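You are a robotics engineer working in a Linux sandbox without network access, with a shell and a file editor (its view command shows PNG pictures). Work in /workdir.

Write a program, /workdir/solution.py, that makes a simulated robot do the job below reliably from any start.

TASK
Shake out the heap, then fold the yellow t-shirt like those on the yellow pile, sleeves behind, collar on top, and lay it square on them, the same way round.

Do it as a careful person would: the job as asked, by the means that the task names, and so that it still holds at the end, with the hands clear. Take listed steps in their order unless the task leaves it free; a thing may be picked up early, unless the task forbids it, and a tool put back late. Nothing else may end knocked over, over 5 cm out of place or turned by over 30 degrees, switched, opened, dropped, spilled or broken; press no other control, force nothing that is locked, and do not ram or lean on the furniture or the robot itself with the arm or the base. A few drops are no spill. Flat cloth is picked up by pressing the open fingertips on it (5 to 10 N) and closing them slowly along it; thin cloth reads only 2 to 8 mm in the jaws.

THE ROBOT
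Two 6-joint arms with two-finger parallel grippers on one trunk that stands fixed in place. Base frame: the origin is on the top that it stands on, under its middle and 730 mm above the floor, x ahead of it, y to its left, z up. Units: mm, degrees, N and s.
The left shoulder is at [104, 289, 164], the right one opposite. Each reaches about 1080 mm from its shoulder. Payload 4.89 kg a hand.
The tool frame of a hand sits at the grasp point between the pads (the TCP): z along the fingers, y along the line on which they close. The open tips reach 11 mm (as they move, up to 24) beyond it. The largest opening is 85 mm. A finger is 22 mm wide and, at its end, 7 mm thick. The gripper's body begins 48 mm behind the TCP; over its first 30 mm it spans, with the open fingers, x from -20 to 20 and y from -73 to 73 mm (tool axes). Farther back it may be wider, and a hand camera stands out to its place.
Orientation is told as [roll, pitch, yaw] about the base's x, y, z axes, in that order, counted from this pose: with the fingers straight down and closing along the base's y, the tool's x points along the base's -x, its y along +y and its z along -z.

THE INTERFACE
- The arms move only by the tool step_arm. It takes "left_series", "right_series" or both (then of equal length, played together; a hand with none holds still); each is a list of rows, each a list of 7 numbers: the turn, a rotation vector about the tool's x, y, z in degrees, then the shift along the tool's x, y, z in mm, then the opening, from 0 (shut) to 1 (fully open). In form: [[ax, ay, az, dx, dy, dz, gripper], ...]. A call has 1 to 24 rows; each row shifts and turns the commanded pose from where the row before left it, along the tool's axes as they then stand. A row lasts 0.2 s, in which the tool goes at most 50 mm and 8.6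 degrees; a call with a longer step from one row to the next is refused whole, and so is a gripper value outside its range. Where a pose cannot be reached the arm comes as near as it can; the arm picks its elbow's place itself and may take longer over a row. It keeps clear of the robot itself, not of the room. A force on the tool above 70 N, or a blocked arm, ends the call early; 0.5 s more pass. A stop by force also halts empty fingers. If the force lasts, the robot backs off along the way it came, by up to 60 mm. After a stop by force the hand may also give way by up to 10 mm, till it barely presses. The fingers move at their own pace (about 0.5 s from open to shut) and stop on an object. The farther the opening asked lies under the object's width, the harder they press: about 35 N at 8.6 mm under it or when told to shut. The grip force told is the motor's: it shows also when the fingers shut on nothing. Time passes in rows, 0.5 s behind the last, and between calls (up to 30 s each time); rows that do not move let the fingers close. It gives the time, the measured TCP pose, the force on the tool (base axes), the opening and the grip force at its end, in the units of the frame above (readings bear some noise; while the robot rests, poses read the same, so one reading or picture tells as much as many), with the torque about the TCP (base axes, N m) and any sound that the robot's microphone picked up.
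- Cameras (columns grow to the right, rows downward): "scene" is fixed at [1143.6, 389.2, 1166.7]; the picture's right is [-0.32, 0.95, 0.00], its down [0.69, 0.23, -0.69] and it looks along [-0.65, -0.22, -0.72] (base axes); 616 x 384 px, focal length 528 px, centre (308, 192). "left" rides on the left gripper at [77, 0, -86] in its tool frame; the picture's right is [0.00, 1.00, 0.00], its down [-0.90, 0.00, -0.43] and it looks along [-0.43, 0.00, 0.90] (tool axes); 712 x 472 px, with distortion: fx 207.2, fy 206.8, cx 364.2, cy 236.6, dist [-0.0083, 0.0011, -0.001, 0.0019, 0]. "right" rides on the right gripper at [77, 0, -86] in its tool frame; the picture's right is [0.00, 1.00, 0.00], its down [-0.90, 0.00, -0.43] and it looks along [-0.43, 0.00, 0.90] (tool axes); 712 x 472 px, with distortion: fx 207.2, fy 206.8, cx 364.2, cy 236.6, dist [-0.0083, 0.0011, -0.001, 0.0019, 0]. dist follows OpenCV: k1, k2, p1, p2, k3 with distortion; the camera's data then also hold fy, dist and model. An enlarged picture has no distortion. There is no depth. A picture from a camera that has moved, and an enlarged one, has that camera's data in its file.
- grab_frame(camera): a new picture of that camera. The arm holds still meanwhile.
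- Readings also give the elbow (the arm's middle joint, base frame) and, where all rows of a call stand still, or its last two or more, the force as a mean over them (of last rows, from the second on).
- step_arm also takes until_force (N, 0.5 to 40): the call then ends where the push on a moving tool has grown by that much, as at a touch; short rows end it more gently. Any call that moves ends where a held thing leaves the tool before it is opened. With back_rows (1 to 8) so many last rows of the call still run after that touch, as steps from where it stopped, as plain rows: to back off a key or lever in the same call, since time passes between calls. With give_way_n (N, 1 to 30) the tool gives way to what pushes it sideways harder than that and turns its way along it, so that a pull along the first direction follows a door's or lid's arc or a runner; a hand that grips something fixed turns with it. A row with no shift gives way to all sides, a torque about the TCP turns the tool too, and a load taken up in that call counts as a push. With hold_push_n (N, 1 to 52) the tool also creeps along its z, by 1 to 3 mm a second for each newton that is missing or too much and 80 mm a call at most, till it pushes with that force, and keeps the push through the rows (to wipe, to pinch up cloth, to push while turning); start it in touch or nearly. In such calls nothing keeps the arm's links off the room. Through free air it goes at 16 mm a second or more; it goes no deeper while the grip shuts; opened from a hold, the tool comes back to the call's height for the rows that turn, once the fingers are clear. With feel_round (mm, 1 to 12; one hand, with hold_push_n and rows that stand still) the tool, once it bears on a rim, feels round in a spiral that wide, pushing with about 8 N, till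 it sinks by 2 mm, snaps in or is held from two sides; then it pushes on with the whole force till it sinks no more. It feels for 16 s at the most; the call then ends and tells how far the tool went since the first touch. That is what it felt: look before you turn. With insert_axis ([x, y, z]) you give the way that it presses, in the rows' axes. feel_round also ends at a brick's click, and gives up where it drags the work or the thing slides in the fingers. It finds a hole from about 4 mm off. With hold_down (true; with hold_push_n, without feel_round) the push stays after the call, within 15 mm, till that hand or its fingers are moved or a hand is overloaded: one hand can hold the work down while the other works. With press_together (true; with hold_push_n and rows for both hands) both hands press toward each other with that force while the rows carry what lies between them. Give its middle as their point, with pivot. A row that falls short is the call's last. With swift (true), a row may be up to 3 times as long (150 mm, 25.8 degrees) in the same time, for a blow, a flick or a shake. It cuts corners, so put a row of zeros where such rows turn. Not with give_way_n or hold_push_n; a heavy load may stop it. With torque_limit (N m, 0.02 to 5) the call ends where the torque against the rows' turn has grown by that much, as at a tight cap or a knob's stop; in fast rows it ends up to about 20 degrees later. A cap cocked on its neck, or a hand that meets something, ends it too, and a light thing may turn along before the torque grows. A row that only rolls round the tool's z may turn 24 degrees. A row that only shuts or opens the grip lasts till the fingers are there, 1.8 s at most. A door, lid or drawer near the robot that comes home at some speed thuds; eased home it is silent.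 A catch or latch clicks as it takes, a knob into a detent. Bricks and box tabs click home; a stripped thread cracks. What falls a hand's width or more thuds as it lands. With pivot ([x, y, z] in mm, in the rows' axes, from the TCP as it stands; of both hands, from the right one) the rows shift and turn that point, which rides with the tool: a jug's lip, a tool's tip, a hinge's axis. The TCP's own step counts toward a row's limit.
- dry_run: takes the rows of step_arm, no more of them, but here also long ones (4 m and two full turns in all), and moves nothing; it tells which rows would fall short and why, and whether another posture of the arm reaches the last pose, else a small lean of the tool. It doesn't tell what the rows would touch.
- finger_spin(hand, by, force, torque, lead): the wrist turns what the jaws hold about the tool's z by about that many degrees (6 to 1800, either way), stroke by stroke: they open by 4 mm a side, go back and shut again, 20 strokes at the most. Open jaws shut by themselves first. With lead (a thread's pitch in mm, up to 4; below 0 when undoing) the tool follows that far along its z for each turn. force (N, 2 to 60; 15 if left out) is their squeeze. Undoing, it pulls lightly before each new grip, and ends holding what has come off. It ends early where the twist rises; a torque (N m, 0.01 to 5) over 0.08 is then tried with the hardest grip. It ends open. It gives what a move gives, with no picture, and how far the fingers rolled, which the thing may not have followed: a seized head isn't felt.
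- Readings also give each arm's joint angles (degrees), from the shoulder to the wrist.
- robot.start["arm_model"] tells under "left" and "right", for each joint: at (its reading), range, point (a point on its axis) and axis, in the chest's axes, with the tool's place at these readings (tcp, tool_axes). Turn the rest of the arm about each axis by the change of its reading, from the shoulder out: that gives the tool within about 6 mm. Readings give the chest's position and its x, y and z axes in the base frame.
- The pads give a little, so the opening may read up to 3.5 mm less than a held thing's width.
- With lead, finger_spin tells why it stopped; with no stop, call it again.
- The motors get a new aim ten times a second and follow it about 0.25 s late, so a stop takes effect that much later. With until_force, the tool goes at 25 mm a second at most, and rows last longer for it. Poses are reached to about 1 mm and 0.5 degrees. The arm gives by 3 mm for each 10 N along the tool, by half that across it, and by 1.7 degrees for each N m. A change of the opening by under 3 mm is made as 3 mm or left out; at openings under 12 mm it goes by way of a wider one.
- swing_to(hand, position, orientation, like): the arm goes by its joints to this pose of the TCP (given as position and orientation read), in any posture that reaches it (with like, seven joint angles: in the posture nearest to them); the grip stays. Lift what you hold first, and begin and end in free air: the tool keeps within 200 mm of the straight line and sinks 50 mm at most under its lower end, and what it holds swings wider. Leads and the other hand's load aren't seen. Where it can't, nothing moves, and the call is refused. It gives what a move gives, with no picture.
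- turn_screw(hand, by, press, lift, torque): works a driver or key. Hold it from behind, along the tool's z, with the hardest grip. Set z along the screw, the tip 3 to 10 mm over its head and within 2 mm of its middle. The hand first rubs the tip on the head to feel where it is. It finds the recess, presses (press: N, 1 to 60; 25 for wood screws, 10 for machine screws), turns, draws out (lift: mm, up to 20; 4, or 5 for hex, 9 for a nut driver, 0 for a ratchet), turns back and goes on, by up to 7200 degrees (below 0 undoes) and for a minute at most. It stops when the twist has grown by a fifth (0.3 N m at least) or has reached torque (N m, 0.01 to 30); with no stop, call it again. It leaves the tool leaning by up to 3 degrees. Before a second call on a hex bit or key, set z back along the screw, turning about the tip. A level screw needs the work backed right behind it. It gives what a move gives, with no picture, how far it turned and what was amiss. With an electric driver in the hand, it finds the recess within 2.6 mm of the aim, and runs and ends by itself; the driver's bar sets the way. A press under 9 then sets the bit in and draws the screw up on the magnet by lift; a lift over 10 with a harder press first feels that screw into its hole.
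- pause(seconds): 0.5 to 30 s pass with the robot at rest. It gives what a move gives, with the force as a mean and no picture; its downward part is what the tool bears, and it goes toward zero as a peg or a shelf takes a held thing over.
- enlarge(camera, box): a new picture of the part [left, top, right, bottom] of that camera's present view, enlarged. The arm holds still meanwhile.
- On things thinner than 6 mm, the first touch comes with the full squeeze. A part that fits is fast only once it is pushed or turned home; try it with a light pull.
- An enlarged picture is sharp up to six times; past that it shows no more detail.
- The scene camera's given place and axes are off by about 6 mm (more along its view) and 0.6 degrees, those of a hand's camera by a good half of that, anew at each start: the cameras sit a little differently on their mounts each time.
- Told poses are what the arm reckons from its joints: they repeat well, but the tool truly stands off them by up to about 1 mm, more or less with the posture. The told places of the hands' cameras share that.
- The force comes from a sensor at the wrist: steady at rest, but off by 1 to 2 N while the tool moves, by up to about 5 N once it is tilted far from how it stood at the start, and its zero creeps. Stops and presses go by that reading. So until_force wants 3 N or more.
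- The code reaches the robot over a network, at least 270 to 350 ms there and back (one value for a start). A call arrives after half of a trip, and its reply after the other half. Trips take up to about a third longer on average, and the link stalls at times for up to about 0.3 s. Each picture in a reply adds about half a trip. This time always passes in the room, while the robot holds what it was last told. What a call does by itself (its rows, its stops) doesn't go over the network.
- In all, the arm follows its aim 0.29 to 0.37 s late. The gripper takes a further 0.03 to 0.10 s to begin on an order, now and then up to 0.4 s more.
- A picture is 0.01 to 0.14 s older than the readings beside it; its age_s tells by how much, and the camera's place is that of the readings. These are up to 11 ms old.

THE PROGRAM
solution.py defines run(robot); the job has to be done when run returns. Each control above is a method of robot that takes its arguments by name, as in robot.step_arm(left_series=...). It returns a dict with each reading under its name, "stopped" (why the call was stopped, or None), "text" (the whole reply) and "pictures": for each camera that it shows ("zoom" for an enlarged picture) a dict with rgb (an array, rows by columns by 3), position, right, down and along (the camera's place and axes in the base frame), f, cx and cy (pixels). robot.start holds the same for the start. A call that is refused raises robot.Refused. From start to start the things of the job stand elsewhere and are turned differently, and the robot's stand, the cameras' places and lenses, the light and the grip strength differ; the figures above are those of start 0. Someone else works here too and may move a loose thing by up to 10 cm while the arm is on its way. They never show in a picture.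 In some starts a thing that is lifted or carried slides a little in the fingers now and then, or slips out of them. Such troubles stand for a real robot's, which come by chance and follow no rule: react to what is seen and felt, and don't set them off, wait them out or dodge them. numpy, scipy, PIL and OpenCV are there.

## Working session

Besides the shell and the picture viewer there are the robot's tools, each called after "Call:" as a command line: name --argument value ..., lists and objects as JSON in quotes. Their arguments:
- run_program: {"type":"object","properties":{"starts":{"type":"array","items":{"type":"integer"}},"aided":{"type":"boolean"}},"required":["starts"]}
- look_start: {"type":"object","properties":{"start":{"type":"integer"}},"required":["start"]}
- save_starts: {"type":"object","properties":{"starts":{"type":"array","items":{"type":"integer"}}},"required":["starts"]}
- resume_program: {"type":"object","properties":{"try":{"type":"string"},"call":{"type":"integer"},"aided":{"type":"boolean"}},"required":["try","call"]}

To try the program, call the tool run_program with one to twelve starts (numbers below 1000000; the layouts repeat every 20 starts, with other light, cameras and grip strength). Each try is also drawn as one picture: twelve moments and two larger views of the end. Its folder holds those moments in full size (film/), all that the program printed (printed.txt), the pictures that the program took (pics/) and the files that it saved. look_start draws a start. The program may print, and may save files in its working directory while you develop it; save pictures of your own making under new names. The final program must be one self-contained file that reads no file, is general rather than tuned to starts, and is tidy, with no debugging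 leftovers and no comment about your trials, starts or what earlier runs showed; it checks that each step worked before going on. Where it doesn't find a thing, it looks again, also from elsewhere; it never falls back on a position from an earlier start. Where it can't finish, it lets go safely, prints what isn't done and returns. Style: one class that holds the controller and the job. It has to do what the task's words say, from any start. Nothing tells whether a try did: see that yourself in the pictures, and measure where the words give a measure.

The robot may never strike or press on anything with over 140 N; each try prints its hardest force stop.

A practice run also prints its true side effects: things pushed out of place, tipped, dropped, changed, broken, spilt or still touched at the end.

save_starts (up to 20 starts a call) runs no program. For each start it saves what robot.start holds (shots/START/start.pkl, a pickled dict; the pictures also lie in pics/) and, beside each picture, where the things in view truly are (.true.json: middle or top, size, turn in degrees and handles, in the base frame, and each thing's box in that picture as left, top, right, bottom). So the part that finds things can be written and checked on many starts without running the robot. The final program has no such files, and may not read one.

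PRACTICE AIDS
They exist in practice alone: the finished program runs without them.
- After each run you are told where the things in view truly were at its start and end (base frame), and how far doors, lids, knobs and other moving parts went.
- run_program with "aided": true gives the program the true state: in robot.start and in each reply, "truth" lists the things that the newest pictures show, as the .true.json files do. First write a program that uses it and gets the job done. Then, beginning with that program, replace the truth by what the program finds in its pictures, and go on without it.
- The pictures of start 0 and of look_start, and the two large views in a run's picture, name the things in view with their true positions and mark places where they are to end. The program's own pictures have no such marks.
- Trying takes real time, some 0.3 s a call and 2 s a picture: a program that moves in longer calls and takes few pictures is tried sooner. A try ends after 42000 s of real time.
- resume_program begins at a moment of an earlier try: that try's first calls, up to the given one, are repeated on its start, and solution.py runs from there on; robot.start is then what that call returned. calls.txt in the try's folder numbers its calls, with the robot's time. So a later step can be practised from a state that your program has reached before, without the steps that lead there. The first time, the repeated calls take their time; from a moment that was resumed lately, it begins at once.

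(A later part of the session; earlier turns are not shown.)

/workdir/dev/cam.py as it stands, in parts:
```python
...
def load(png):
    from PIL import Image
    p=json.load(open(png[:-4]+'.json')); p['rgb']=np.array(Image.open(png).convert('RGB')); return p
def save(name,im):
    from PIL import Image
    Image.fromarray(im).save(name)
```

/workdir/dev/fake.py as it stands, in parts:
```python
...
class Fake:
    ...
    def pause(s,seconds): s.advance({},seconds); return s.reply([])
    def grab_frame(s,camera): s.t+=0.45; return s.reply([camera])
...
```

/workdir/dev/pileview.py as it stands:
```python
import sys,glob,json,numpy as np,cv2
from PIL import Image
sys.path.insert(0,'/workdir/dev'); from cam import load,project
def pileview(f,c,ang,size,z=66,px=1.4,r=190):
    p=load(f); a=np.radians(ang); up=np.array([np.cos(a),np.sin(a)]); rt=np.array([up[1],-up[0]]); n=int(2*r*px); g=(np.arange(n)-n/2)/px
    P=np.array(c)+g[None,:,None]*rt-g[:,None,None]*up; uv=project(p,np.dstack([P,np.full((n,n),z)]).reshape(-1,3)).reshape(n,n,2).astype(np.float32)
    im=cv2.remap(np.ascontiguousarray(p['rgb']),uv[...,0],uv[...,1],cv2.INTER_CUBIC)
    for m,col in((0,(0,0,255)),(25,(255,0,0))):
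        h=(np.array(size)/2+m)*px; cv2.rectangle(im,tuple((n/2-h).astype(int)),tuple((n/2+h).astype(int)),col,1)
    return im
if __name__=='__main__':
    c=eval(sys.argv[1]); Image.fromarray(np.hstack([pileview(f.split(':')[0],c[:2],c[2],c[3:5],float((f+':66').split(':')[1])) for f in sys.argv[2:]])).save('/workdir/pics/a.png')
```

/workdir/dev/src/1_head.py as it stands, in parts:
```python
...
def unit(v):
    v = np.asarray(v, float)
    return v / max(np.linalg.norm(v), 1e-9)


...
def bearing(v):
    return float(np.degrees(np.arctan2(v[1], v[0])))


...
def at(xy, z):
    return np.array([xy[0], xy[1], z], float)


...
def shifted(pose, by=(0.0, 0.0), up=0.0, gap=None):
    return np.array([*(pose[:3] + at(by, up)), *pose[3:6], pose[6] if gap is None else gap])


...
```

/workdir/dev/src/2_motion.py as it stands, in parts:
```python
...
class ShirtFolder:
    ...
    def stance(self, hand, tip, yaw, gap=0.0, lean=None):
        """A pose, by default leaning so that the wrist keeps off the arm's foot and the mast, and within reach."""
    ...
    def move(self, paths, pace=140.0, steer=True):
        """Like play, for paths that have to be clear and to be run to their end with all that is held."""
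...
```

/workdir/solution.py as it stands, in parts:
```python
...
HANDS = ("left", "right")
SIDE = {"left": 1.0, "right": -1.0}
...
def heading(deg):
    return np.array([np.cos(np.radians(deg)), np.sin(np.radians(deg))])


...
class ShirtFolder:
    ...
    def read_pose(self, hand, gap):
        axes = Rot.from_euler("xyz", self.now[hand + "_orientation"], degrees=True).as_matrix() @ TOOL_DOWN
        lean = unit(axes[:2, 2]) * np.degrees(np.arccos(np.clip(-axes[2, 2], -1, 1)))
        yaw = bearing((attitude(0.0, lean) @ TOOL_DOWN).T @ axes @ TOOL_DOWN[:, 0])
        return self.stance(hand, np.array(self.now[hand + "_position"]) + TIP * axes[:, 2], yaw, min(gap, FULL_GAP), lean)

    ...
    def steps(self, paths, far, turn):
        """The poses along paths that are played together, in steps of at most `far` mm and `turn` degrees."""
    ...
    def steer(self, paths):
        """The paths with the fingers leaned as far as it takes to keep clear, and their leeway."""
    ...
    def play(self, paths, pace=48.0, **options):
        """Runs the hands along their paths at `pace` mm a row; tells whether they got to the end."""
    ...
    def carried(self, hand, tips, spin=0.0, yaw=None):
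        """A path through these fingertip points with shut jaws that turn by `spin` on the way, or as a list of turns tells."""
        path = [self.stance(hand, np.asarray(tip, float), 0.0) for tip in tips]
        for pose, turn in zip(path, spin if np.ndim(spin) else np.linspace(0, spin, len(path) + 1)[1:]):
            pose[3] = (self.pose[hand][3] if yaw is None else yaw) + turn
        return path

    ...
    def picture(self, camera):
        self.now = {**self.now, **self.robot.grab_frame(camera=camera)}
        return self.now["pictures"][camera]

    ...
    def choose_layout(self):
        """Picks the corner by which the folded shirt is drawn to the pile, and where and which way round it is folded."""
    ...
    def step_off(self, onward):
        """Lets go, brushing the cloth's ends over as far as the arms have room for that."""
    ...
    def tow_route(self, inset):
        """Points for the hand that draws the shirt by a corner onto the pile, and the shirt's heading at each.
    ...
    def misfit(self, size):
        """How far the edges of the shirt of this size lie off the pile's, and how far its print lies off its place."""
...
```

View /workdir/pics/a.png

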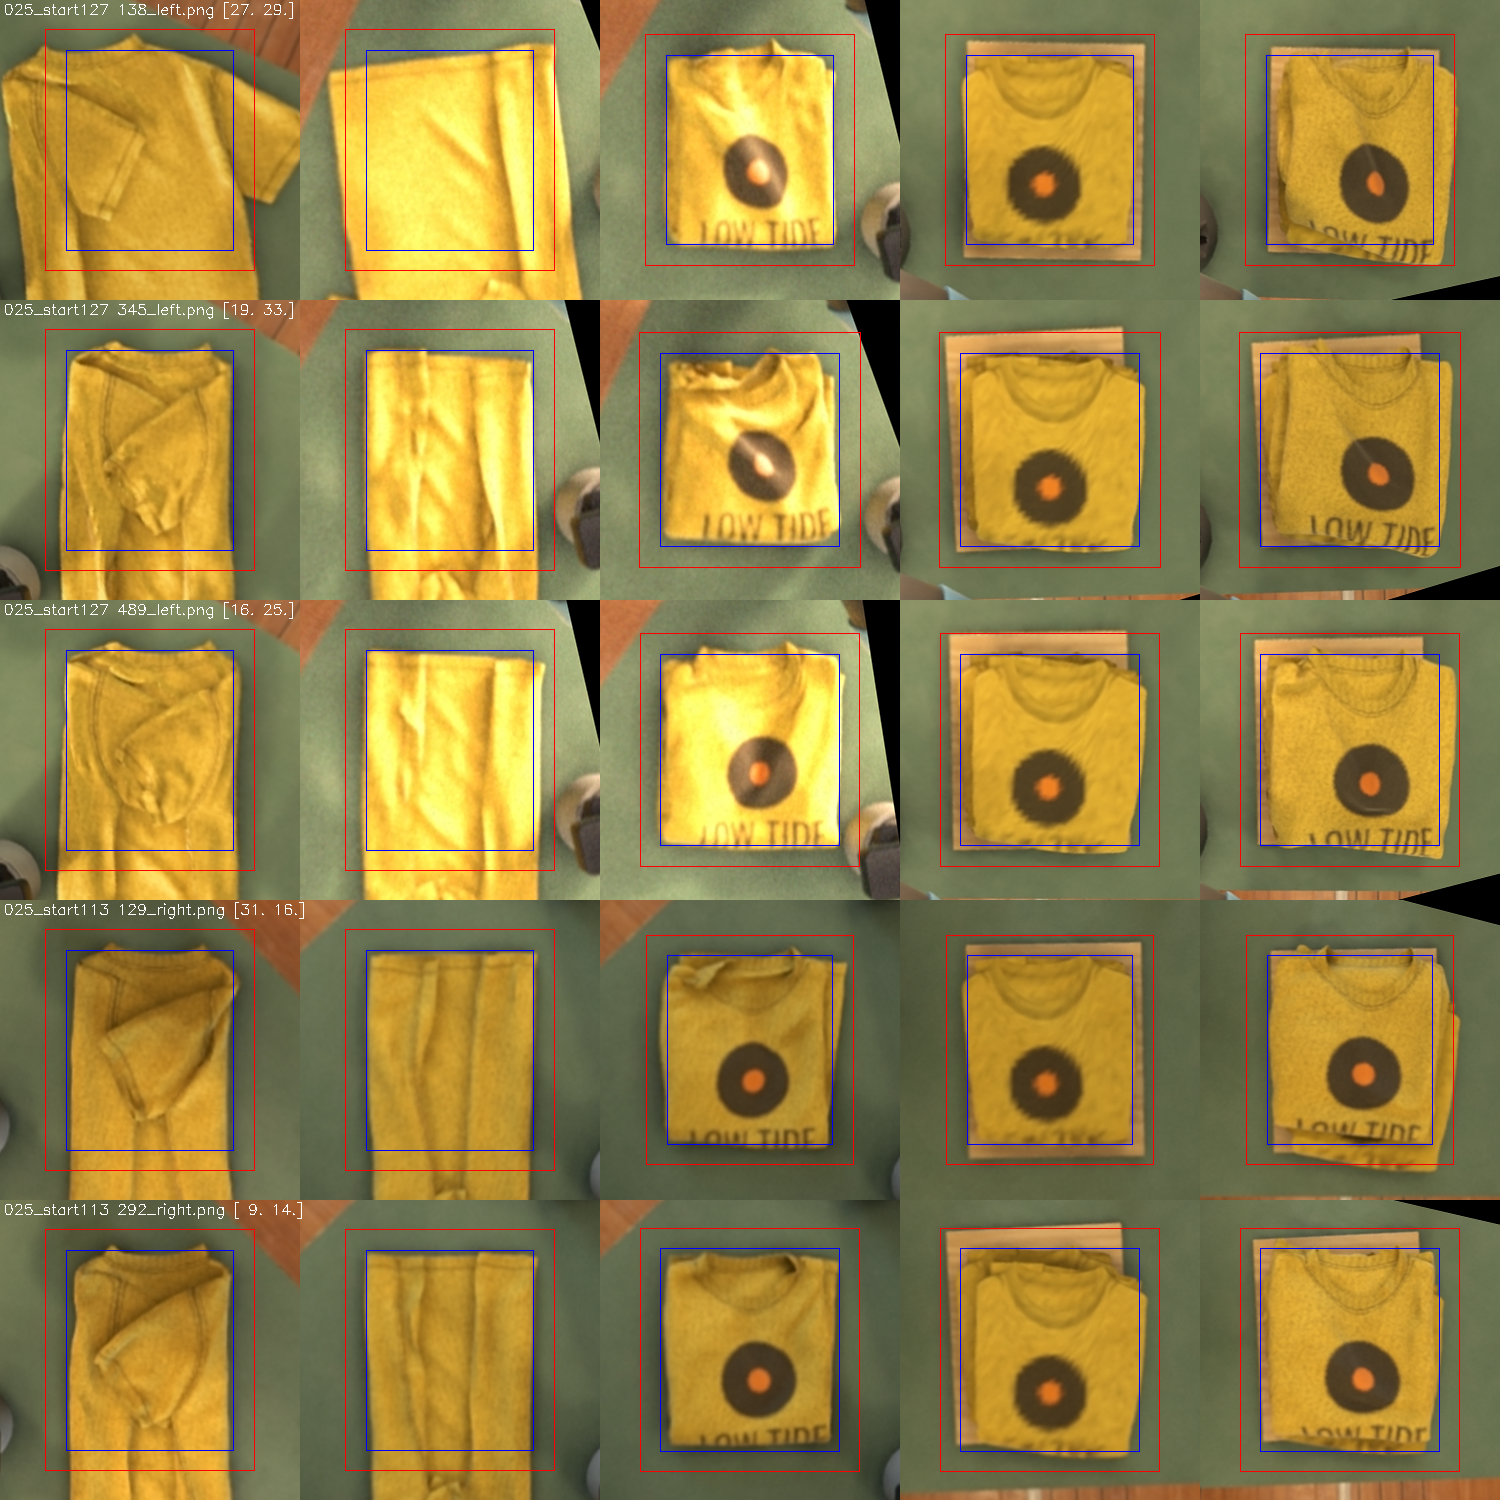

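View /workdir/pics/b.png

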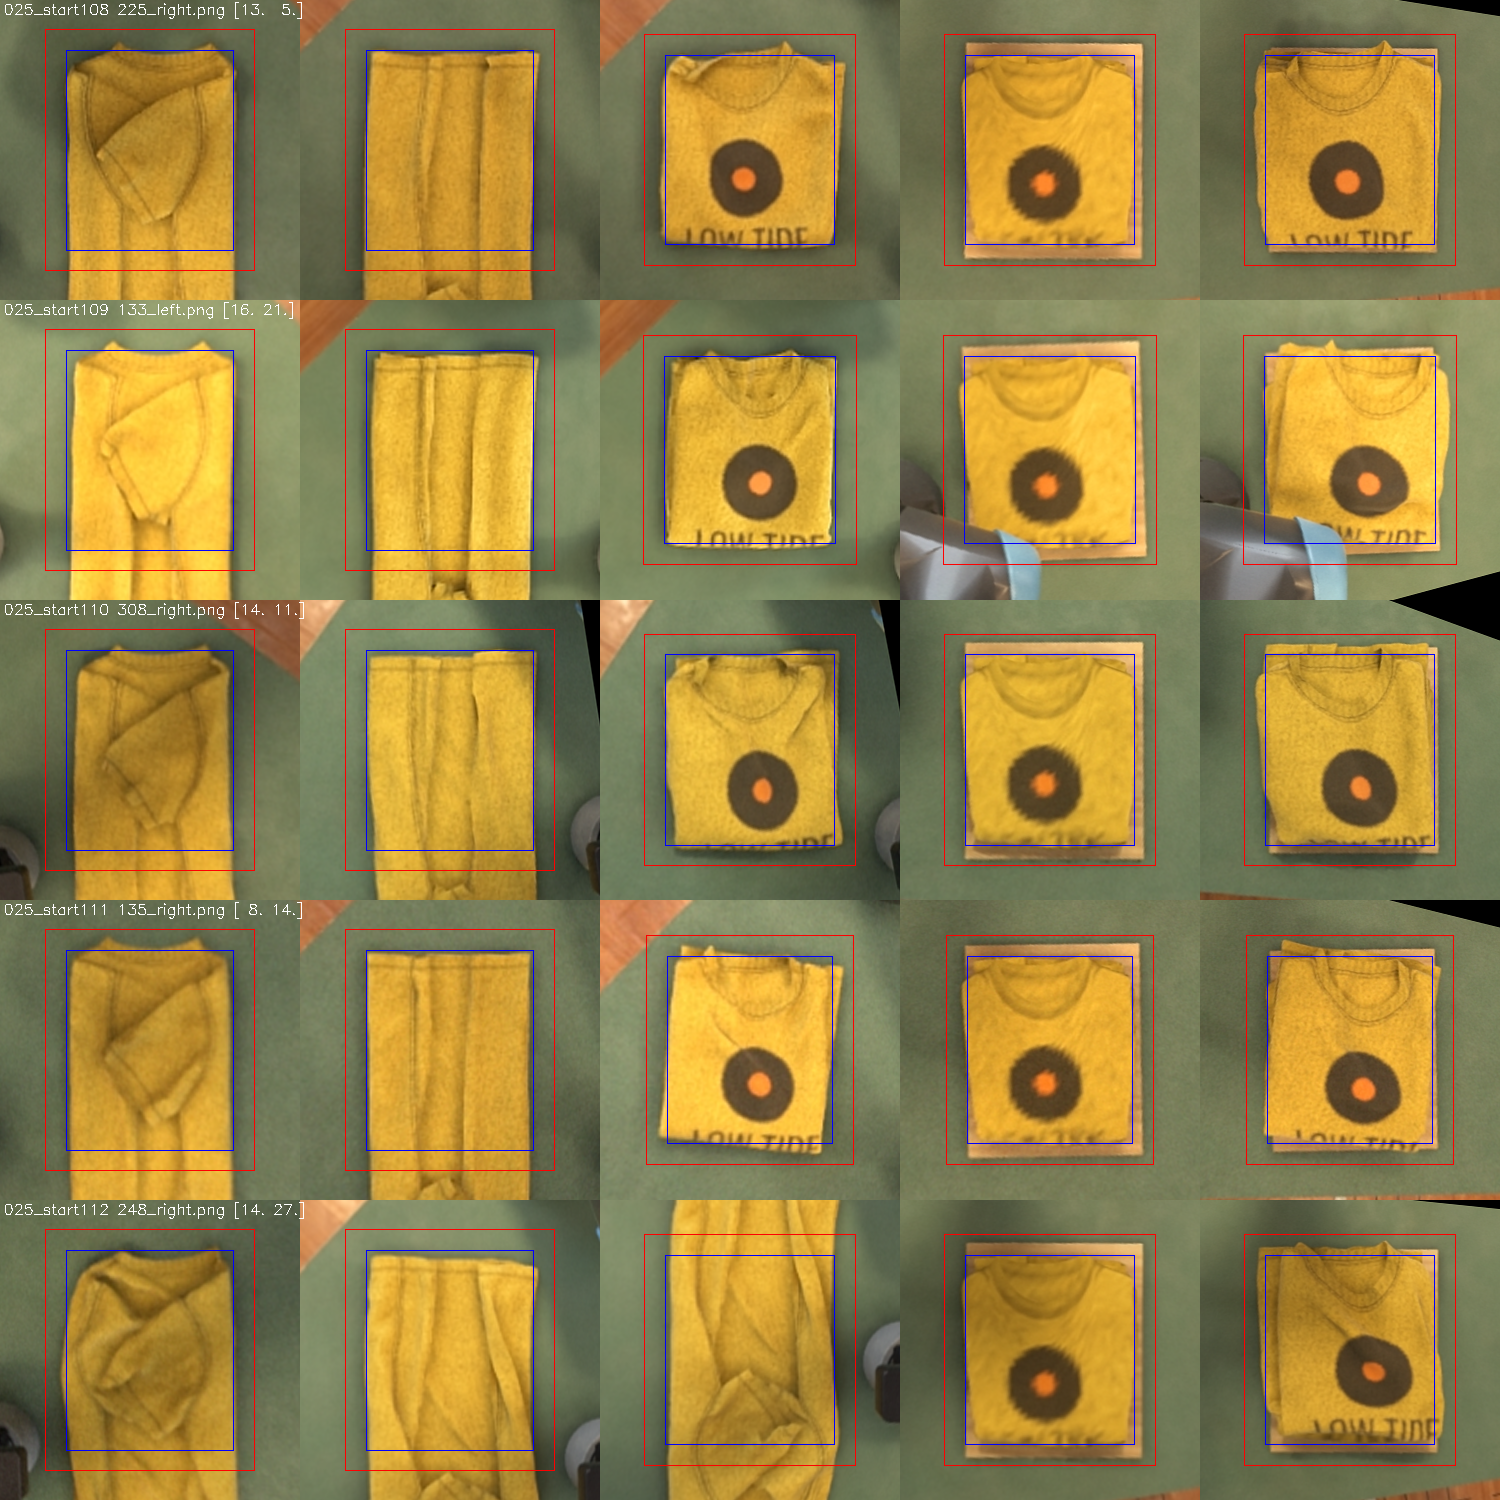

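View /workdir/pics/c.png

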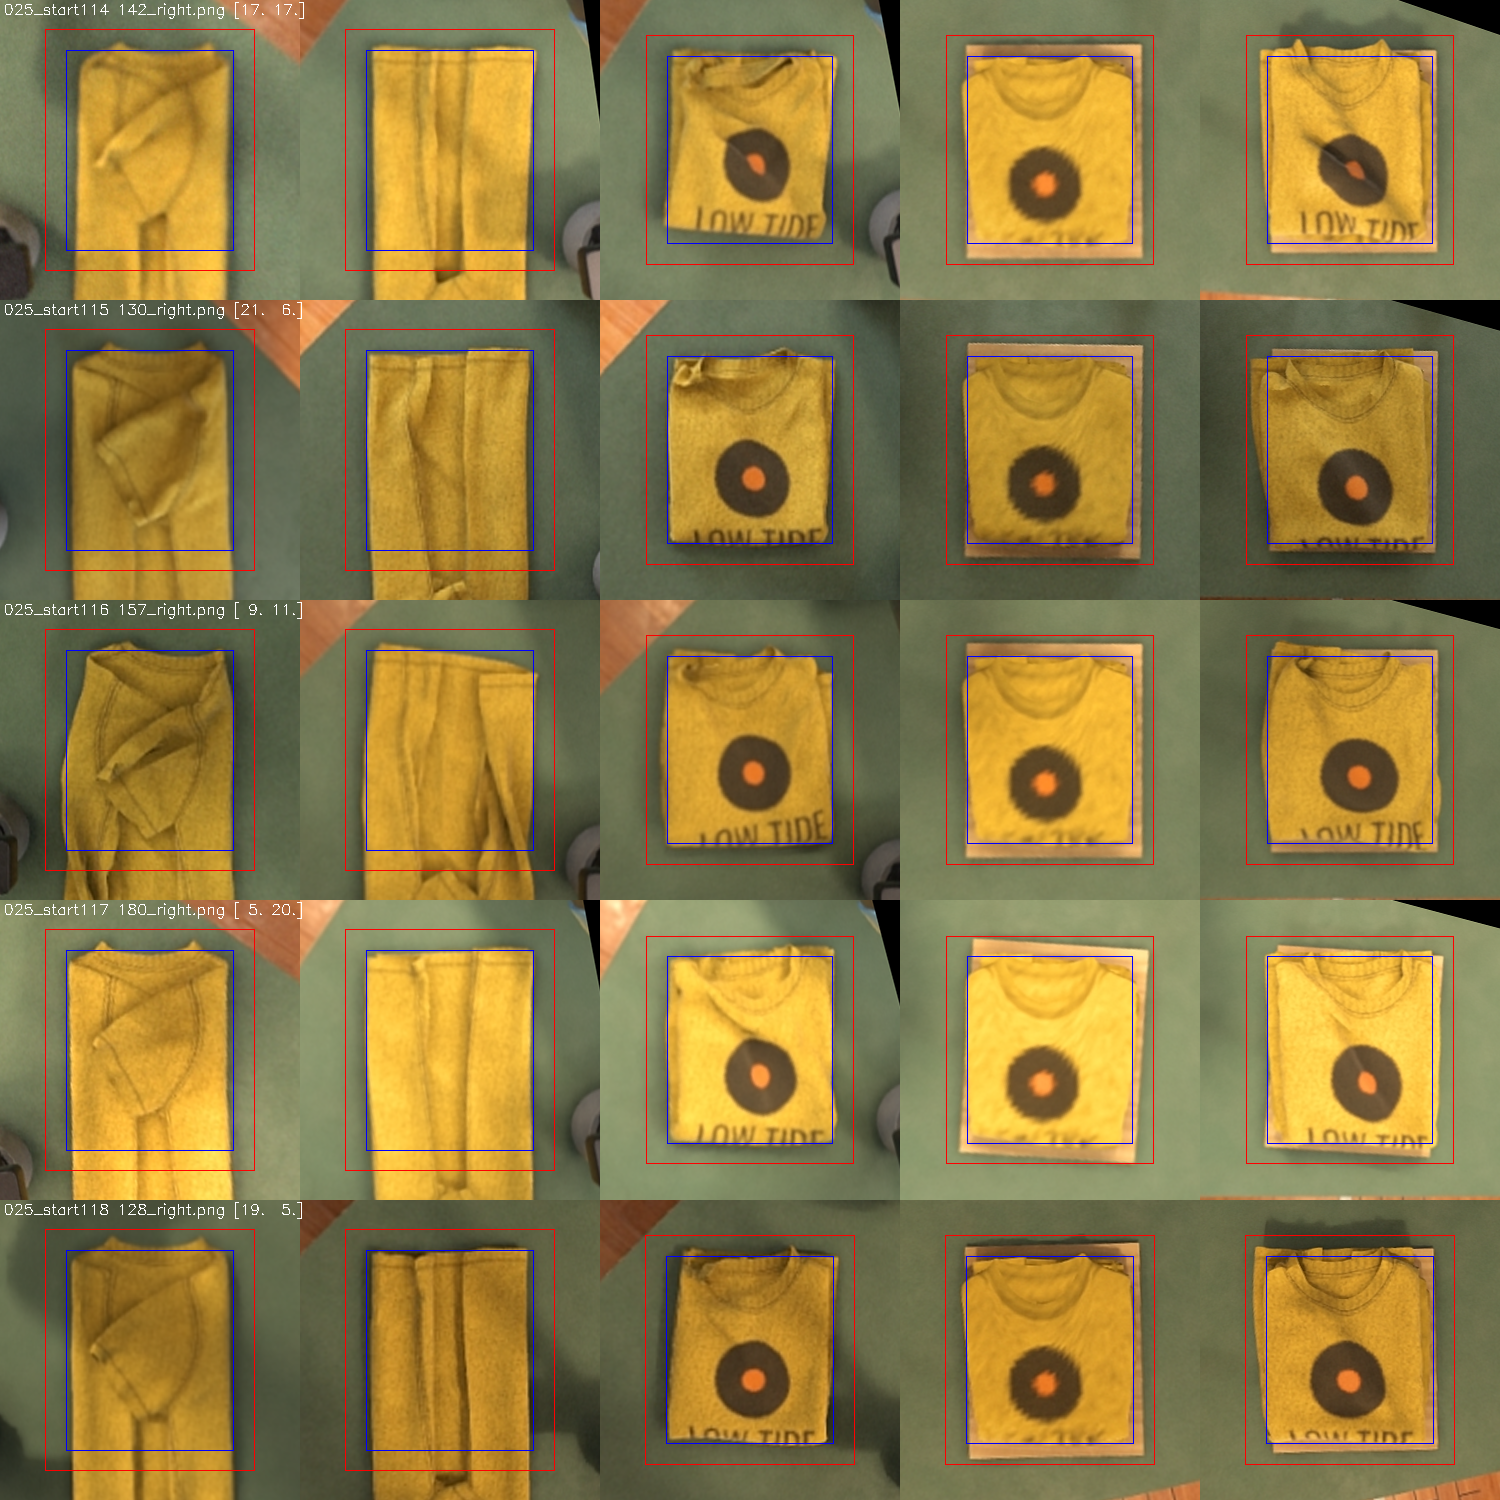

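```bash
cd /workdir/runs; ls 025_start114/film; python3 -c "
from PIL import Image
for n in (114,113):
    im=Image.open(f'025_start{n}/film.png'); print(im.size)
ims=[Image.open(f'025_start{n}/film.png') for n in (114,113,109)]
w,h=ims[0].size
S=Image.new('RGB',(w,int(h*0.42)*3))
for i,im in enumerate(ims): S.paste(im.crop((0,int(h*0.58),w,h)),(0,i*int(h*0.42)))
S.save('../pics/a.png')"; sed -n 78,104p 025_start113/calls.txt | tr '\n' ';'; ls 025_start113/pics | grep png | sed -n 20,32p | tr '\n' ' '
```

```text
00_0s.png
01_17s.png
02_30s.png
03_50s.png
04_69s.png
05_86s.png
06_100s.png
07_120s.png
08_145s.png
09_174s.png
10_196s.png
11_227s.png
(1280, 1000)
(1280, 1000)
78 163.1 s step_arm;79 164.6 s step_arm;80 164.9 s dry_run;81 165.2 s dry_run;82 167.6 s step_arm;83 170.3 s step_arm;84 174.0 s step_arm;85 175.7 s step_arm;86 176.1 s grab_frame;87 177.9 s step_arm;88 180.9 s step_arm;89 181.2 s grab_frame;90 181.7 s grab_frame;91 182.7 s dry_run;92 186.2 s step_arm;93 188.9 s step_arm;94 194.6 s step_arm;95 194.9 s dry_run;96 197.1 s step_arm;97 199.0 s step_arm;98 204.7 s step_arm;99 205.9 s step_arm;100 208.0 s step_arm;101 209.9 s step_arm;102 210.2 s grab_frame;103 212.1 s step_arm;104 213.8 s step_arm;084_right.png 092_left.png 093_right.png 110_right.png 113_left.png 114_right.png 129_right.png 133_left.png 134_right.png 138_right.png 147_left.png 148_right.png 155_left.png 
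```

View /workdir/pics/a.png

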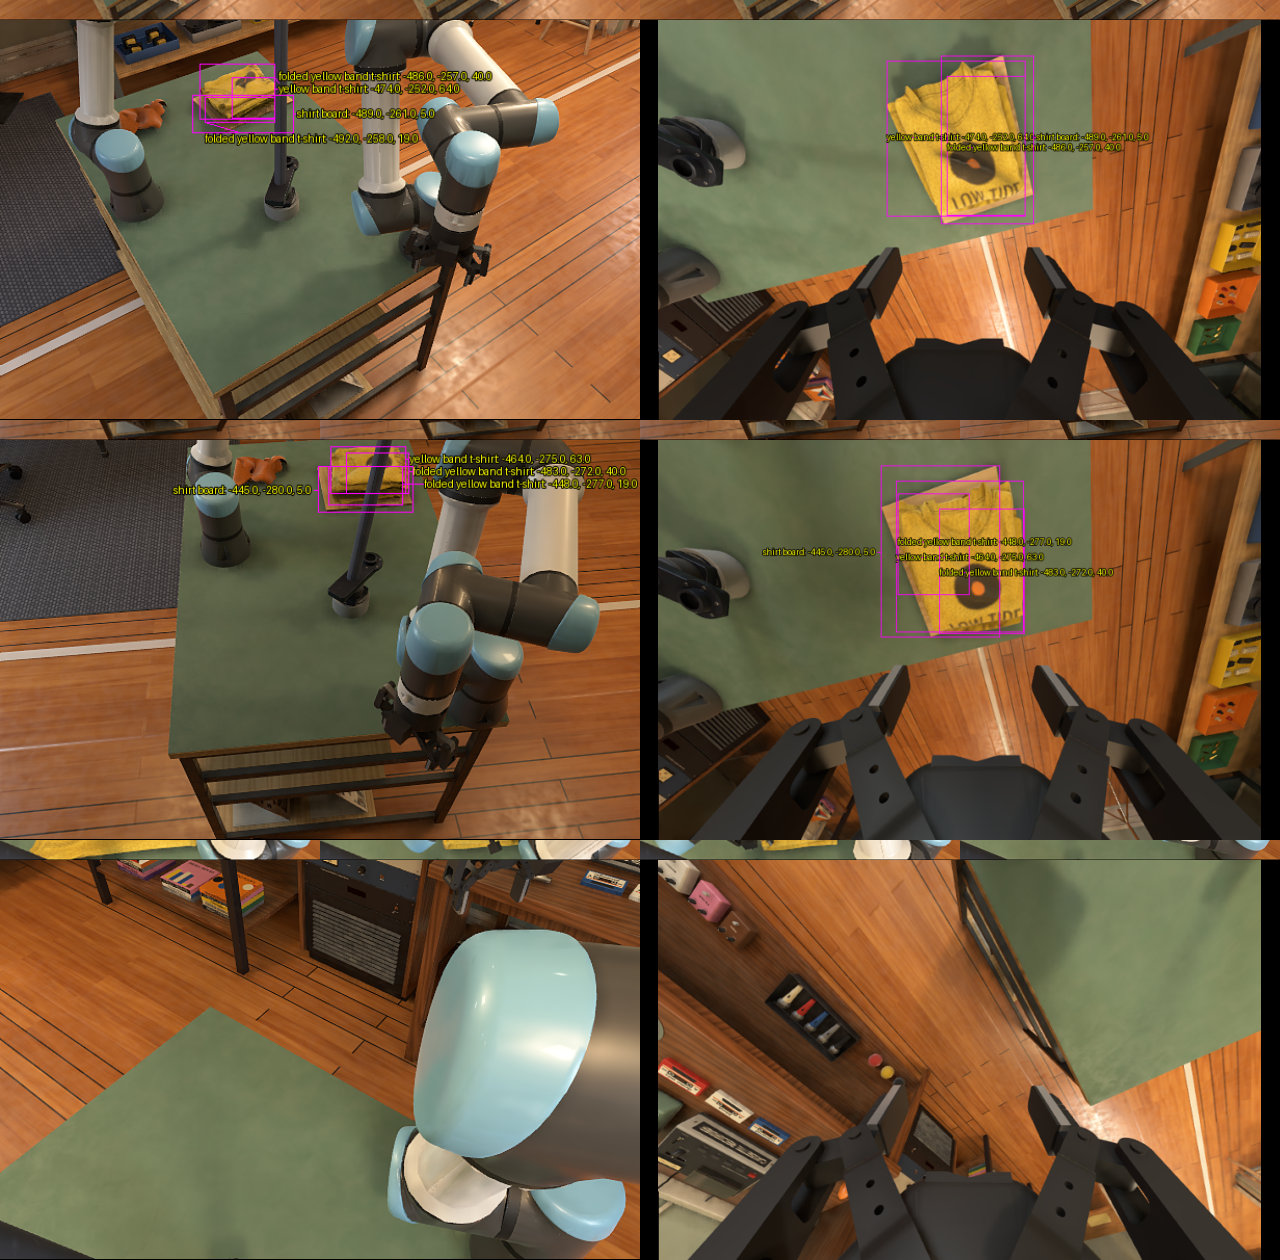

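```bash
cd /workdir/dev; python3 -c "
import pickle
for n in (13,9,7): s=pickle.load(open(f'/workdir/shots/{n}/start.pkl','rb')); print([s['arm_model'][h]['point'][0] for h in ('left','right')])"
cat > bench_head.py <<'EOF'

import traceback
def prep(robot,pile,carrier):
    st=robot.start
    st.setdefault('arm_model',{h:{'point':[[60.,SIDE[h]*420.,0]]} for h in HANDS})
    if any(h+'_position' not in st for h in HANDS): st.update(robot.pause(seconds=0.5))
    s=ShirtFolder(robot); s.pile=(np.array(pile[:2],float),float(pile[2]),np.array(pile[3:],float)); s.carrier=carrier
    s.table=np.array([(TABLE[0],TABLE[1]),(TABLE[0]-900,TABLE[1]+900),(TABLE[0]-1800,TABLE[1]),(TABLE[0]-900,TABLE[1]-900)],float); s.choose_layout(); return s
def tell(s,label,cam='scene'):
    h=s.carrier; f=np.round(s.now[h+'_contact_force'],1).tolist(); p=np.round(s.read_pose(h,0)[:6]).tolist(); g=s.now[h+'_finger_gap']
    if cam: s.picture(cam)
    T=[(t['name'][:6],np.round(t['centre']).tolist(),t.get('top_z'),t.get('turn') or t.get('yaw_deg')) for t in s.now.get('truth',[]) if 'yellow' in t['name']] if cam else ''
    print(label,p,'F',f,'g',g,T)
EOF
cat > bench.py <<'EOF'
TABLE=(618,-50)
def run(robot):
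    s=prep(robot,(-439,-281,-45,199,226),'right'); hand=s.carrier; size=np.array([211.,230.]); inset=size[::-1]/2-(32.,22.)
    tell(s,'start'); tow,bends=s.tow_route(inset); path,room=s.steer({hand:s.carried(hand,tow,bends)}); steps=[p[hand] for p in s.steps(path,36.,8.2)]
    cuts=[k for k in range(len(steps)) if steps[k][0]<-260 and (k%2==len(steps)%2-1 or k>len(steps)-5 or k%2==(len(steps)-1)%2)]; a=0
    for k in cuts:
        s.play({hand:steps[a:k+1]},36.5); a=k+1; tell(s,f'tow{k}')
    s.step_off({hand:-heading(s.pile[1])}); tell(s,'off'); print(s.misfit(size)); tell(s,'end',hand)
EOF
cat > mk.sh <<'EOF'
cd /workdir; cat dev/src/[1-9]*.py dev/bench_head.py dev/bench.py > solution.py
EOF
sh mk.sh; python3 -c "
import json;print(json.load(open('/workdir/shots/13/pics/000_scene.true.json'))['things'])" | cut -c1-900
```

```text
[[60.0, 420.0, 0.0], [60.0, -420.0, 0.0]]
[[60.0, 420.0, 0.0], [60.0, -420.0, 0.0]]
[[60.0, 420.0, 0.0], [60.0, -420.0, 0.0]]
[{'name': 'yellow band t-shirt', 'centre': [269.0, 9.0, 35.0], 'corners': [[305.0, -89.0, 6.0], [390.0, 17.0, 7.0], [251.0, 100.0, 10.0], [141.0, 0.0, 4.0]], 'top_z': 127.0, 'own_corners': [[201.0, -35.0, 2.0], [252.0, 24.0, 1.0], [340.0, -62.0, 1.0], [177.0, 32.0, 3.0]], 'lies_open': 0.17, 'neck': [375.0, 20.0, 2.0], 'box': [229, 248, 335, 348]}]
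```

Call:
resume_program --try "025_start113" --call 97 --aided true

```text
start 113: the program ran to its end; ended at 222 s after 22 calls; force stops 0; side effects: none; picture: runs/026_start113/film.png
truly, at the start (base frame, mm): yellow band t-shirt middle [269.0, 8.0, 35.0], its own corners (two of the hem, then the upper outer ends) [[201.0, -35.0, 2.0], [252.0, 24.0, 1.0], [340.0, -62.0, 1.0], [177.0, 32.0, 3.0]], the middle of its top edge [375.0, 20.0, 2.0], 17% lying open
truly, at the end (base frame, mm): yellow band t-shirt middle [-435.0, -280.0, 62.0], its own corners (two of the hem, then the upper outer ends) [[-337.0, -347.0, 56.0], [-382.0, -396.0, 54.0], [-372.0, -257.0, 70.0], [-420.0, -249.0, 62.0]], the middle of its top edge [-362.0, -366.0, 58.0], 27% lying open; folded yellow band t-shirt middle [-443.0, -277.0, 40.0], turned -133.0 degrees; folded yellow band t-shirt middle [-448.0, -277.0, 19.0], turned -135.0 degrees; shirt board middle [-445.0, -280.0, 5.0], turned -134.0 degrees
start [56.0, -203.0, 21.0, 58.0, 0.0, -27.0] F [-1.6, 0.4, -0.5] g 5.2 [('yellow', [175.0, -169.0, 13.0], 42.0, None)]
tow14 [-266.0, -288.0, 97.0, 69.0, 0.0, 0.0] F [0.1, -0.1, -0.5] g 5.2 [('yellow', [-185.0, -236.0, 28.0], 115.0, None), ('folded', [-439.0, -276.0, 40.0], None, None), ('folded', [-448.0, -277.0, 19.0], None, None)]
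tow16 [-325.0, -307.0, 96.0, 68.0, -0.0, -0.0] F [0.3, -0.5, -0.1] g 5.2 [('yellow', [-240.0, -254.0, 28.0], 114.0, None), ('folded', [-439.0, -276.0, 40.0], None, None), ('folded', [-448.0, -277.0, 19.0], None, None)]
tow18 [-387.0, -319.0, 95.0, 65.0, -0.0, -0.0] F [0.5, 0.0, -0.4] g 5.2 [('yellow', [-283.0, -269.0, 36.0], 112.0, None), ('folded', [-440.0, -276.0, 40.0], None, None), ('folded', [-448.0, -277.0, 19.0], None, None)]
tow20 [-448.0, -320.0, 92.0, 59.0, 0.0, 0.0] F [1.1, -0.8, -0.2] g 5.2 [('yellow', [-329.0, -283.0, 50.0], 111.0, None), ('folded', [-442.0, -277.0, 40.0], None, None), ('folded', [-448.0, -277.0, 19.0], None, None)]
tow21 [-478.0, -315.0, 88.0, 55.0, 0.0, 0.0] F [0.1, -0.7, -0.5] g 5.2 [('yellow', [-355.0, -286.0, 56.0], 107.0, None), ('folded', [-443.0, -277.0, 40.0], None, None), ('folded', [-448.0, -277.0, 19.0], None, None)]
tow22 [-509.0, -308.0, 84.0, 51.0, -0.0, -0.0] F [1.2, -0.1, 0.1] g 5.2 [('yellow', [-382.0, -287.0, 60.0], 103.0, None), ('folded', [-443.0, -277.0, 40.0], None, None), ('folded', [-448.0, -277.0, 19.0], None, None)]
tow23 [-538.0, -294.0, 78.0, 46.0, -0.0, -0.0] F [0.5, -0.5, 0.1] g 5.2 [('yellow', [-408.0, -284.0, 62.0], 96.0, None), ('folded', [-443.0, -277.0, 40.0], None, None), ('folded', [-448.0, -277.0, 19.0], None, None)]
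tow24 [-567.0, -281.0, 72.0, 40.0, -0.0, -0.0] F [0.9, -0.8, 0.0] g 5.2 [('yellow', [-435.0, -280.0, 63.0], 91.0, None), ('folded', [-443.0, -277.0, 40.0], None, None), ('folded', [-448.0, -277.0, 19.0], None, None)]
off [-603.0, -245.0, 148.0, 40.0, -0.0, 0.0] F [0.0, -1.0, -0.4] g 50.5 [('yellow', [-435.0, -280.0, 62.0], 88.0, None), ('folded', [-443.0, -277.0, 40.0], None, None), ('folded', [-448.0, -277.0, 19.0], None, None)]
(np.float64(8.52186130069785), np.float64(13.10791850332514))
end [-474.0, -223.0, 305.0, 120.0, 2.0, -4.0] F [-0.7, -0.7, -0.8] g 85.2 [('yellow', [-435.0, -280.0, 62.0], 88.0, None), ('folded', [-443.0, -277.0, 40.0], None, None), ('folded', [-448.0, -277.0, 19.0], None, None)]
```

```bash
cd /workdir/dev; cat > bench.py <<'EOF'
TABLE=(618,-50)
def run(robot):
    s=prep(robot,(-439,-281,-45,199,226),'right'); hand=s.carrier; size=np.array([211.,230.]); inset=size[::-1]/2-(32.,22.)
    tow,bends=s.tow_route(inset); print(np.round(tow).tolist())
    s.move({hand:s.carried(hand,tow,bends)},36.); tell(s,'towed')
    s.step_off({hand:-heading(s.pile[1])}); print(s.misfit(size)); tell(s,'end',hand)
EOF
sh mk.sh
```

```text
(no output)
```

Call:
resume_program --try "025_start113" --call 97 --aided true

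```text
start 113: the program ran to its end; ended at 211 s after 7 calls; force stops 0; side effects: none; picture: runs/027_start113/film.png
truly, at the start (base frame, mm): yellow band t-shirt middle [269.0, 8.0, 35.0], its own corners (two of the hem, then the upper outer ends) [[201.0, -35.0, 2.0], [252.0, 24.0, 1.0], [340.0, -62.0, 1.0], [177.0, 32.0, 3.0]], the middle of its top edge [375.0, 20.0, 2.0], 17% lying open
truly, at the end (base frame, mm): yellow band t-shirt middle [-435.0, -280.0, 62.0], its own corners (two of the hem, then the upper outer ends) [[-337.0, -347.0, 56.0], [-383.0, -396.0, 54.0], [-372.0, -258.0, 70.0], [-420.0, -250.0, 62.0]], the middle of its top edge [-362.0, -367.0, 58.0], 27% lying open; folded yellow band t-shirt middle [-444.0, -277.0, 40.0], turned -134.0 degrees; folded yellow band t-shirt middle [-448.0, -277.0, 19.0], turned -135.0 degrees; shirt board middle [-445.0, -280.0, 5.0], turned -134.0 degrees
[[55.0, -191.0, 25.0], [-19.0, -202.0, 25.0], [-93.0, -213.0, 25.0], [-151.0, -238.0, 25.0], [-208.0, -263.0, 54.0], [-266.0, -286.0, 97.0], [-326.0, -305.0, 96.0], [-387.0, -316.0, 94.0], [-449.0, -317.0, 92.0], [-510.0, -305.0, 84.0], [-567.0, -277.0, 72.0]]
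towed [-567.0, -281.0, 72.0, 40.0, -0.0, -0.0] F [0.9, -0.9, 0.3] g 5.2 [('yellow', [-435.0, -280.0, 63.0], 91.0, None), ('folded', [-444.0, -277.0, 40.0], None, None), ('folded', [-448.0, -277.0, 19.0], None, None)]
(np.float64(7.980230740355225), np.float64(13.562347238048869))
end [-474.0, -224.0, 305.0, 121.0, 2.0, -4.0] F [0.0, -0.3, -0.7] g 85.2 [('yellow', [-435.0, -280.0, 62.0], 89.0, None), ('folded', [-444.0, -277.0, 40.0], None, None), ('folded', [-448.0, -277.0, 19.0], None, None)]
```

```bash
cd /workdir/dev; cat > bench.py <<'EOF'
TABLE=(618,-50)
def run(robot):
    s=prep(robot,(-439,-281,-45,199,226),'right'); hand=s.carrier; size=np.array([211.,230.]); inset=size[::-1]/2-(32.,22.)
    tow,bends=s.tow_route(inset); tow=np.array(tow); d=np.linalg.norm(tow[:,:2]-tow[-1,:2],axis=1)
    tow[:,2]=np.interp(d,[0,60,125,200,300,400],[72,115,155,150,105,25]); print(np.round(tow).tolist())
    s.move({hand:s.carried(hand,list(tow),bends)},36.); tell(s,'towed')
    s.step_off({hand:-heading(s.pile[1])}); print(s.misfit(size)); tell(s,'end',hand)
EOF
sh mk.sh; cat > last.py <<'EOF'
# last.py "cx,cy,ang,w,l" runs...
import sys,glob,numpy as np,cv2
from pileview import pileview
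from PIL import Image
c=eval(sys.argv[1]); ims=[]
for r in sys.argv[2:]:
    f=[f for f in sorted(glob.glob(f'/workdir/runs/{r}_*/pics/*.png')) if 'scene' not in f][-1]; im=pileview(f,c[:2],c[2],c[3:5],64,1.05,180).copy(); cv2.putText(im,r,(3,14),0,0.5,(255,255,255)); ims.append(im)
Image.fromarray(np.hstack(ims)).save('/workdir/pics/a.png')
EOF
```

```text
(no output)
```

Call:
resume_program --try "025_start113" --call 97 --aided true

```text
start 113: the program ran to its end; ended at 212 s after 7 calls; force stops 0; side effects: none; picture: runs/028_start113/film.png
truly, at the start (base frame, mm): yellow band t-shirt middle [269.0, 8.0, 35.0], its own corners (two of the hem, then the upper outer ends) [[201.0, -35.0, 2.0], [252.0, 24.0, 1.0], [340.0, -62.0, 1.0], [177.0, 32.0, 3.0]], the middle of its top edge [375.0, 20.0, 2.0], 17% lying open
truly, at the end (base frame, mm): yellow band t-shirt middle [-435.0, -276.0, 63.0], its own corners (two of the hem, then the upper outer ends) [[-335.0, -340.0, 58.0], [-378.0, -391.0, 56.0], [-370.0, -252.0, 68.0], [-421.0, -246.0, 62.0]], the middle of its top edge [-356.0, -358.0, 59.0], 27% lying open; folded yellow band t-shirt middle [-440.0, -276.0, 40.0], turned -133.0 degrees; folded yellow band t-shirt middle [-448.0, -277.0, 19.0], turned -135.0 degrees; shirt board middle [-445.0, -280.0, 5.0], turned -134.0 degrees
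[[55.0, -191.0, 25.0], [-19.0, -202.0, 25.0], [-93.0, -213.0, 25.0], [-151.0, -238.0, 25.0], [-208.0, -263.0, 57.0], [-266.0, -286.0, 104.0], [-326.0, -305.0, 131.0], [-387.0, -316.0, 151.0], [-449.0, -317.0, 155.0], [-510.0, -305.0, 118.0], [-567.0, -277.0, 72.0]]
towed [-567.0, -280.0, 72.0, 40.0, 0.0, 0.0] F [0.5, -0.5, 0.1] g 5.2 [('yellow', [-435.0, -276.0, 64.0], 92.0, None), ('folded', [-440.0, -276.0, 40.0], None, None), ('folded', [-448.0, -277.0, 19.0], None, None)]
(np.float64(7.980230740355225), np.float64(8.596824979158113))
end [-473.0, -224.0, 305.0, 120.0, 2.0, -3.0] F [-0.4, -0.3, -0.5] g 85.2 [('yellow', [-435.0, -276.0, 63.0], 90.0, None), ('folded', [-440.0, -276.0, 40.0], None, None), ('folded', [-448.0, -277.0, 19.0], None, None)]
```

```bash
cd /workdir/dev; python3 last.py "(-439,-281,-45,199,226)" 026 027 028
```

```text
(no output)
```

View /workdir/pics/a.png

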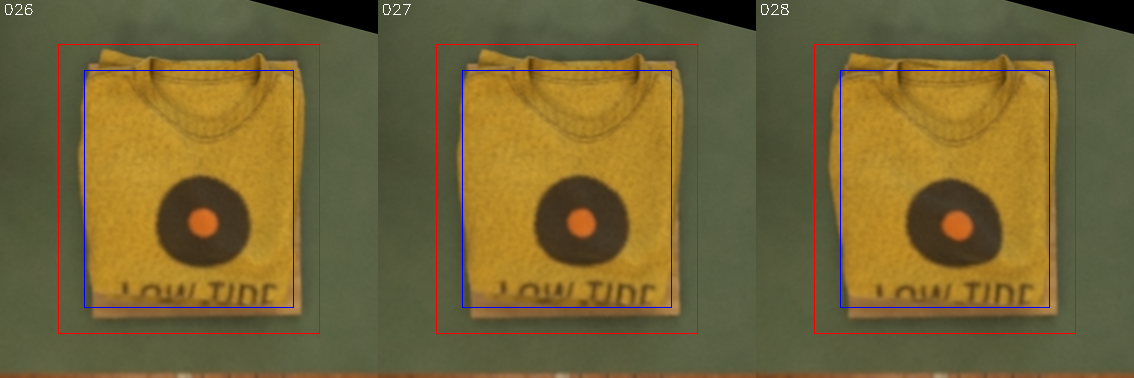

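```bash
cd /workdir/dev; cat > bench.py <<'EOF'
TABLE=(618,-50)
def run(robot):
    s=prep(robot,(-439,-281,-45,199,226),'right'); hand=s.carrier; size=np.array([211.,230.]); inset=size[::-1]/2-(32.,22.)
    tow,bends=s.tow_route(inset); tow=np.array(tow); d=np.linalg.norm(tow[:,:2]-tow[-1,:2],axis=1)
    tow[:,2]=np.interp(d,[0,60,125,200,300,400],[72,135,185,185,115,25]); print(np.round(tow).tolist())
    s.move({hand:s.carried(hand,list(tow),bends)},36.); tell(s,'towed')
    s.step_off({hand:-heading(s.pile[1])}); print(s.misfit(size)); tell(s,'end',hand)
    print([t for t in s.now['truth'] if 'yellow' in t['name']])
    c=s.pile[0]; o=unit(s.base[hand]+(0,150)-c)
    p=s.stance(hand,at(c+215*o,110.),bearing(-o)+0,85.,None); p[4:6]=-45*o
    way,room=s.steer({hand:[shifted(p,up=120),p]}); print(room,np.round(way[hand][-1]))
    if room>0: s.play(way,100.); robot.grab_frame(camera=hand)
    b=[t['box'] for t in robot.grab_frame(camera='scene')['truth'] if t['name'].startswith('yellow')][0]
    robot.enlarge(camera='scene',box=[b[0]-15,max(0,b[1]-15),b[2]+15,b[3]+25])
EOF
sh mk.sh
```

```text
(no output)
```

Call:
resume_program --try "025_start113" --call 97 --aided true

```text
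start 113: the program crashed; ended at 215 s after 10 calls; force stops 0; side effects: none; picture: runs/029_start113/film.png
truly, at the start (base frame, mm): yellow band t-shirt middle [269.0, 8.0, 35.0], its own corners (two of the hem, then the upper outer ends) [[201.0, -35.0, 2.0], [252.0, 24.0, 1.0], [340.0, -62.0, 1.0], [177.0, 32.0, 3.0]], the middle of its top edge [375.0, 20.0, 2.0], 17% lying open
truly, at the end (base frame, mm): yellow band t-shirt middle [-435.0, -277.0, 63.0], its own corners (two of the hem, then the upper outer ends) [[-335.0, -343.0, 57.0], [-380.0, -393.0, 56.0], [-370.0, -254.0, 68.0], [-421.0, -248.0, 63.0]], the middle of its top edge [-356.0, -360.0, 59.0], 27% lying open; folded yellow band t-shirt middle [-440.0, -276.0, 40.0], turned -133.0 degrees; folded yellow band t-shirt middle [-448.0, -277.0, 19.0], turned -135.0 degrees; shirt board middle [-445.0, -280.0, 5.0], turned -134.0 degrees; orange cloth middle [-279.0, -589.0, 19.0], its own corners [[-370.0, -546.0, 1.0], [-351.0, -629.0, 1.0], [-235.0, -584.0, 23.0], [-295.0, -535.0, 1.0]], 22% lying open
[[55.0, -191.0, 25.0], [-19.0, -202.0, 25.0], [-93.0, -213.0, 25.0], [-151.0, -238.0, 25.0], [-208.0, -263.0, 61.0], [-266.0, -286.0, 114.0], [-326.0, -305.0, 155.0], [-387.0, -316.0, 185.0], [-449.0, -317.0, 185.0], [-510.0, -305.0, 138.0], [-567.0, -277.0, 72.0]]
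towed [-567.0, -281.0, 72.0, 40.0, -0.0, 0.0] F [0.1, -0.5, 0.4] g 5.2 [('yellow', [-435.0, -278.0, 64.0], 93.0, None), ('folded', [-440.0, -276.0, 40.0], None, None), ('folded', [-448.0, -277.0, 19.0], None, None)]
(np.float64(7.980230740355225), np.float64(9.584782622731423))
end [-473.0, -224.0, 305.0, 121.0, 2.0, -3.0] F [-0.5, -0.6, -0.6] g 85.2 [('yellow', [-435.0, -277.0, 63.0], 91.0, None), ('folded', [-440.0, -276.0, 40.0], None, None), ('folded', [-448.0, -277.0, 19.0], None, None)]
[{'name': 'yellow band t-shirt', 'centre': [-435.0, -277.0, 63.0], 'corners': [[-283.0, -307.0, 57.0], [-447.0, -145.0, 61.0], [-583.0, -267.0, 68.0], [-430.0, -440.0, 42.0]], 'top_z': 91.0, 'own_corners': [[-335.0, -343.0, 57.0], [-380.0, -393.0, 56.0], [-370.0, -254.0, 68.0], [-421.0, -248.0, 63.0]], 'lies_open': 0.27, 'neck': [-356.0, -360.0, 59.0]}, {'name': 'folded yellow band t-shirt', 'centre': [-440.0, -276.0, 40.0], 'size': [215.0, 244.0, 21.0], 'yaw': -133.0, 'tilt': 0, 'foot_top_z': [30.0, 50.0]}, {'name': 'folded yellow band t-shirt', 'centre': [-448.0, -277.0, 19.0], 'size': [215.0, 244.0, 21.0], 'yaw': -135.0, 'tilt': 0, 'foot_top_z': [9.0, 30.0]}]
49.33250731350813 [-224. -276.  110.  181.  -21.   -0.   85.]
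Traceback (most recent call last):
  File "solution.py", line 1177, in run
    b=[t['box'] for t in robot.grab_frame(camera='scene')['truth'] if t['name'].startswith('yellow')][0]
       ~^^^^^^^
KeyError: 'box'
```

```bash
cd /workdir/dev; ls ../runs/029*/pics/*.png; python3 - <<'EOF'
import glob,numpy as np
from PIL import Image
from pileview import pileview
fs=sorted(glob.glob('/workdir/runs/029*/pics/*.png')); r=[f for f in fs if 'right' in f and '/000' not in f]
S=Image.new('RGB',(1600,500)); S.paste(Image.fromarray(pileview(r[0],(-439,-281),-45,(199,226),64,1.05,180)),(0,0)); S.paste(Image.open(r[-1]).crop((150,50,560,350)).resize((615,450)),(380,0)); z=Image.open(fs[-1]); z.thumbnail((600,500)); S.paste(z,(1000,0)); S.save('/workdir/pics/a.png')
EOF
```

```text
../runs/029_start113/pics/128_scene.png
../runs/029_start113/pics/131_right.png
../runs/029_start113/pics/132_right.png
../runs/029_start113/pics/134_right.png
../runs/029_start113/pics/135_scene.png
```

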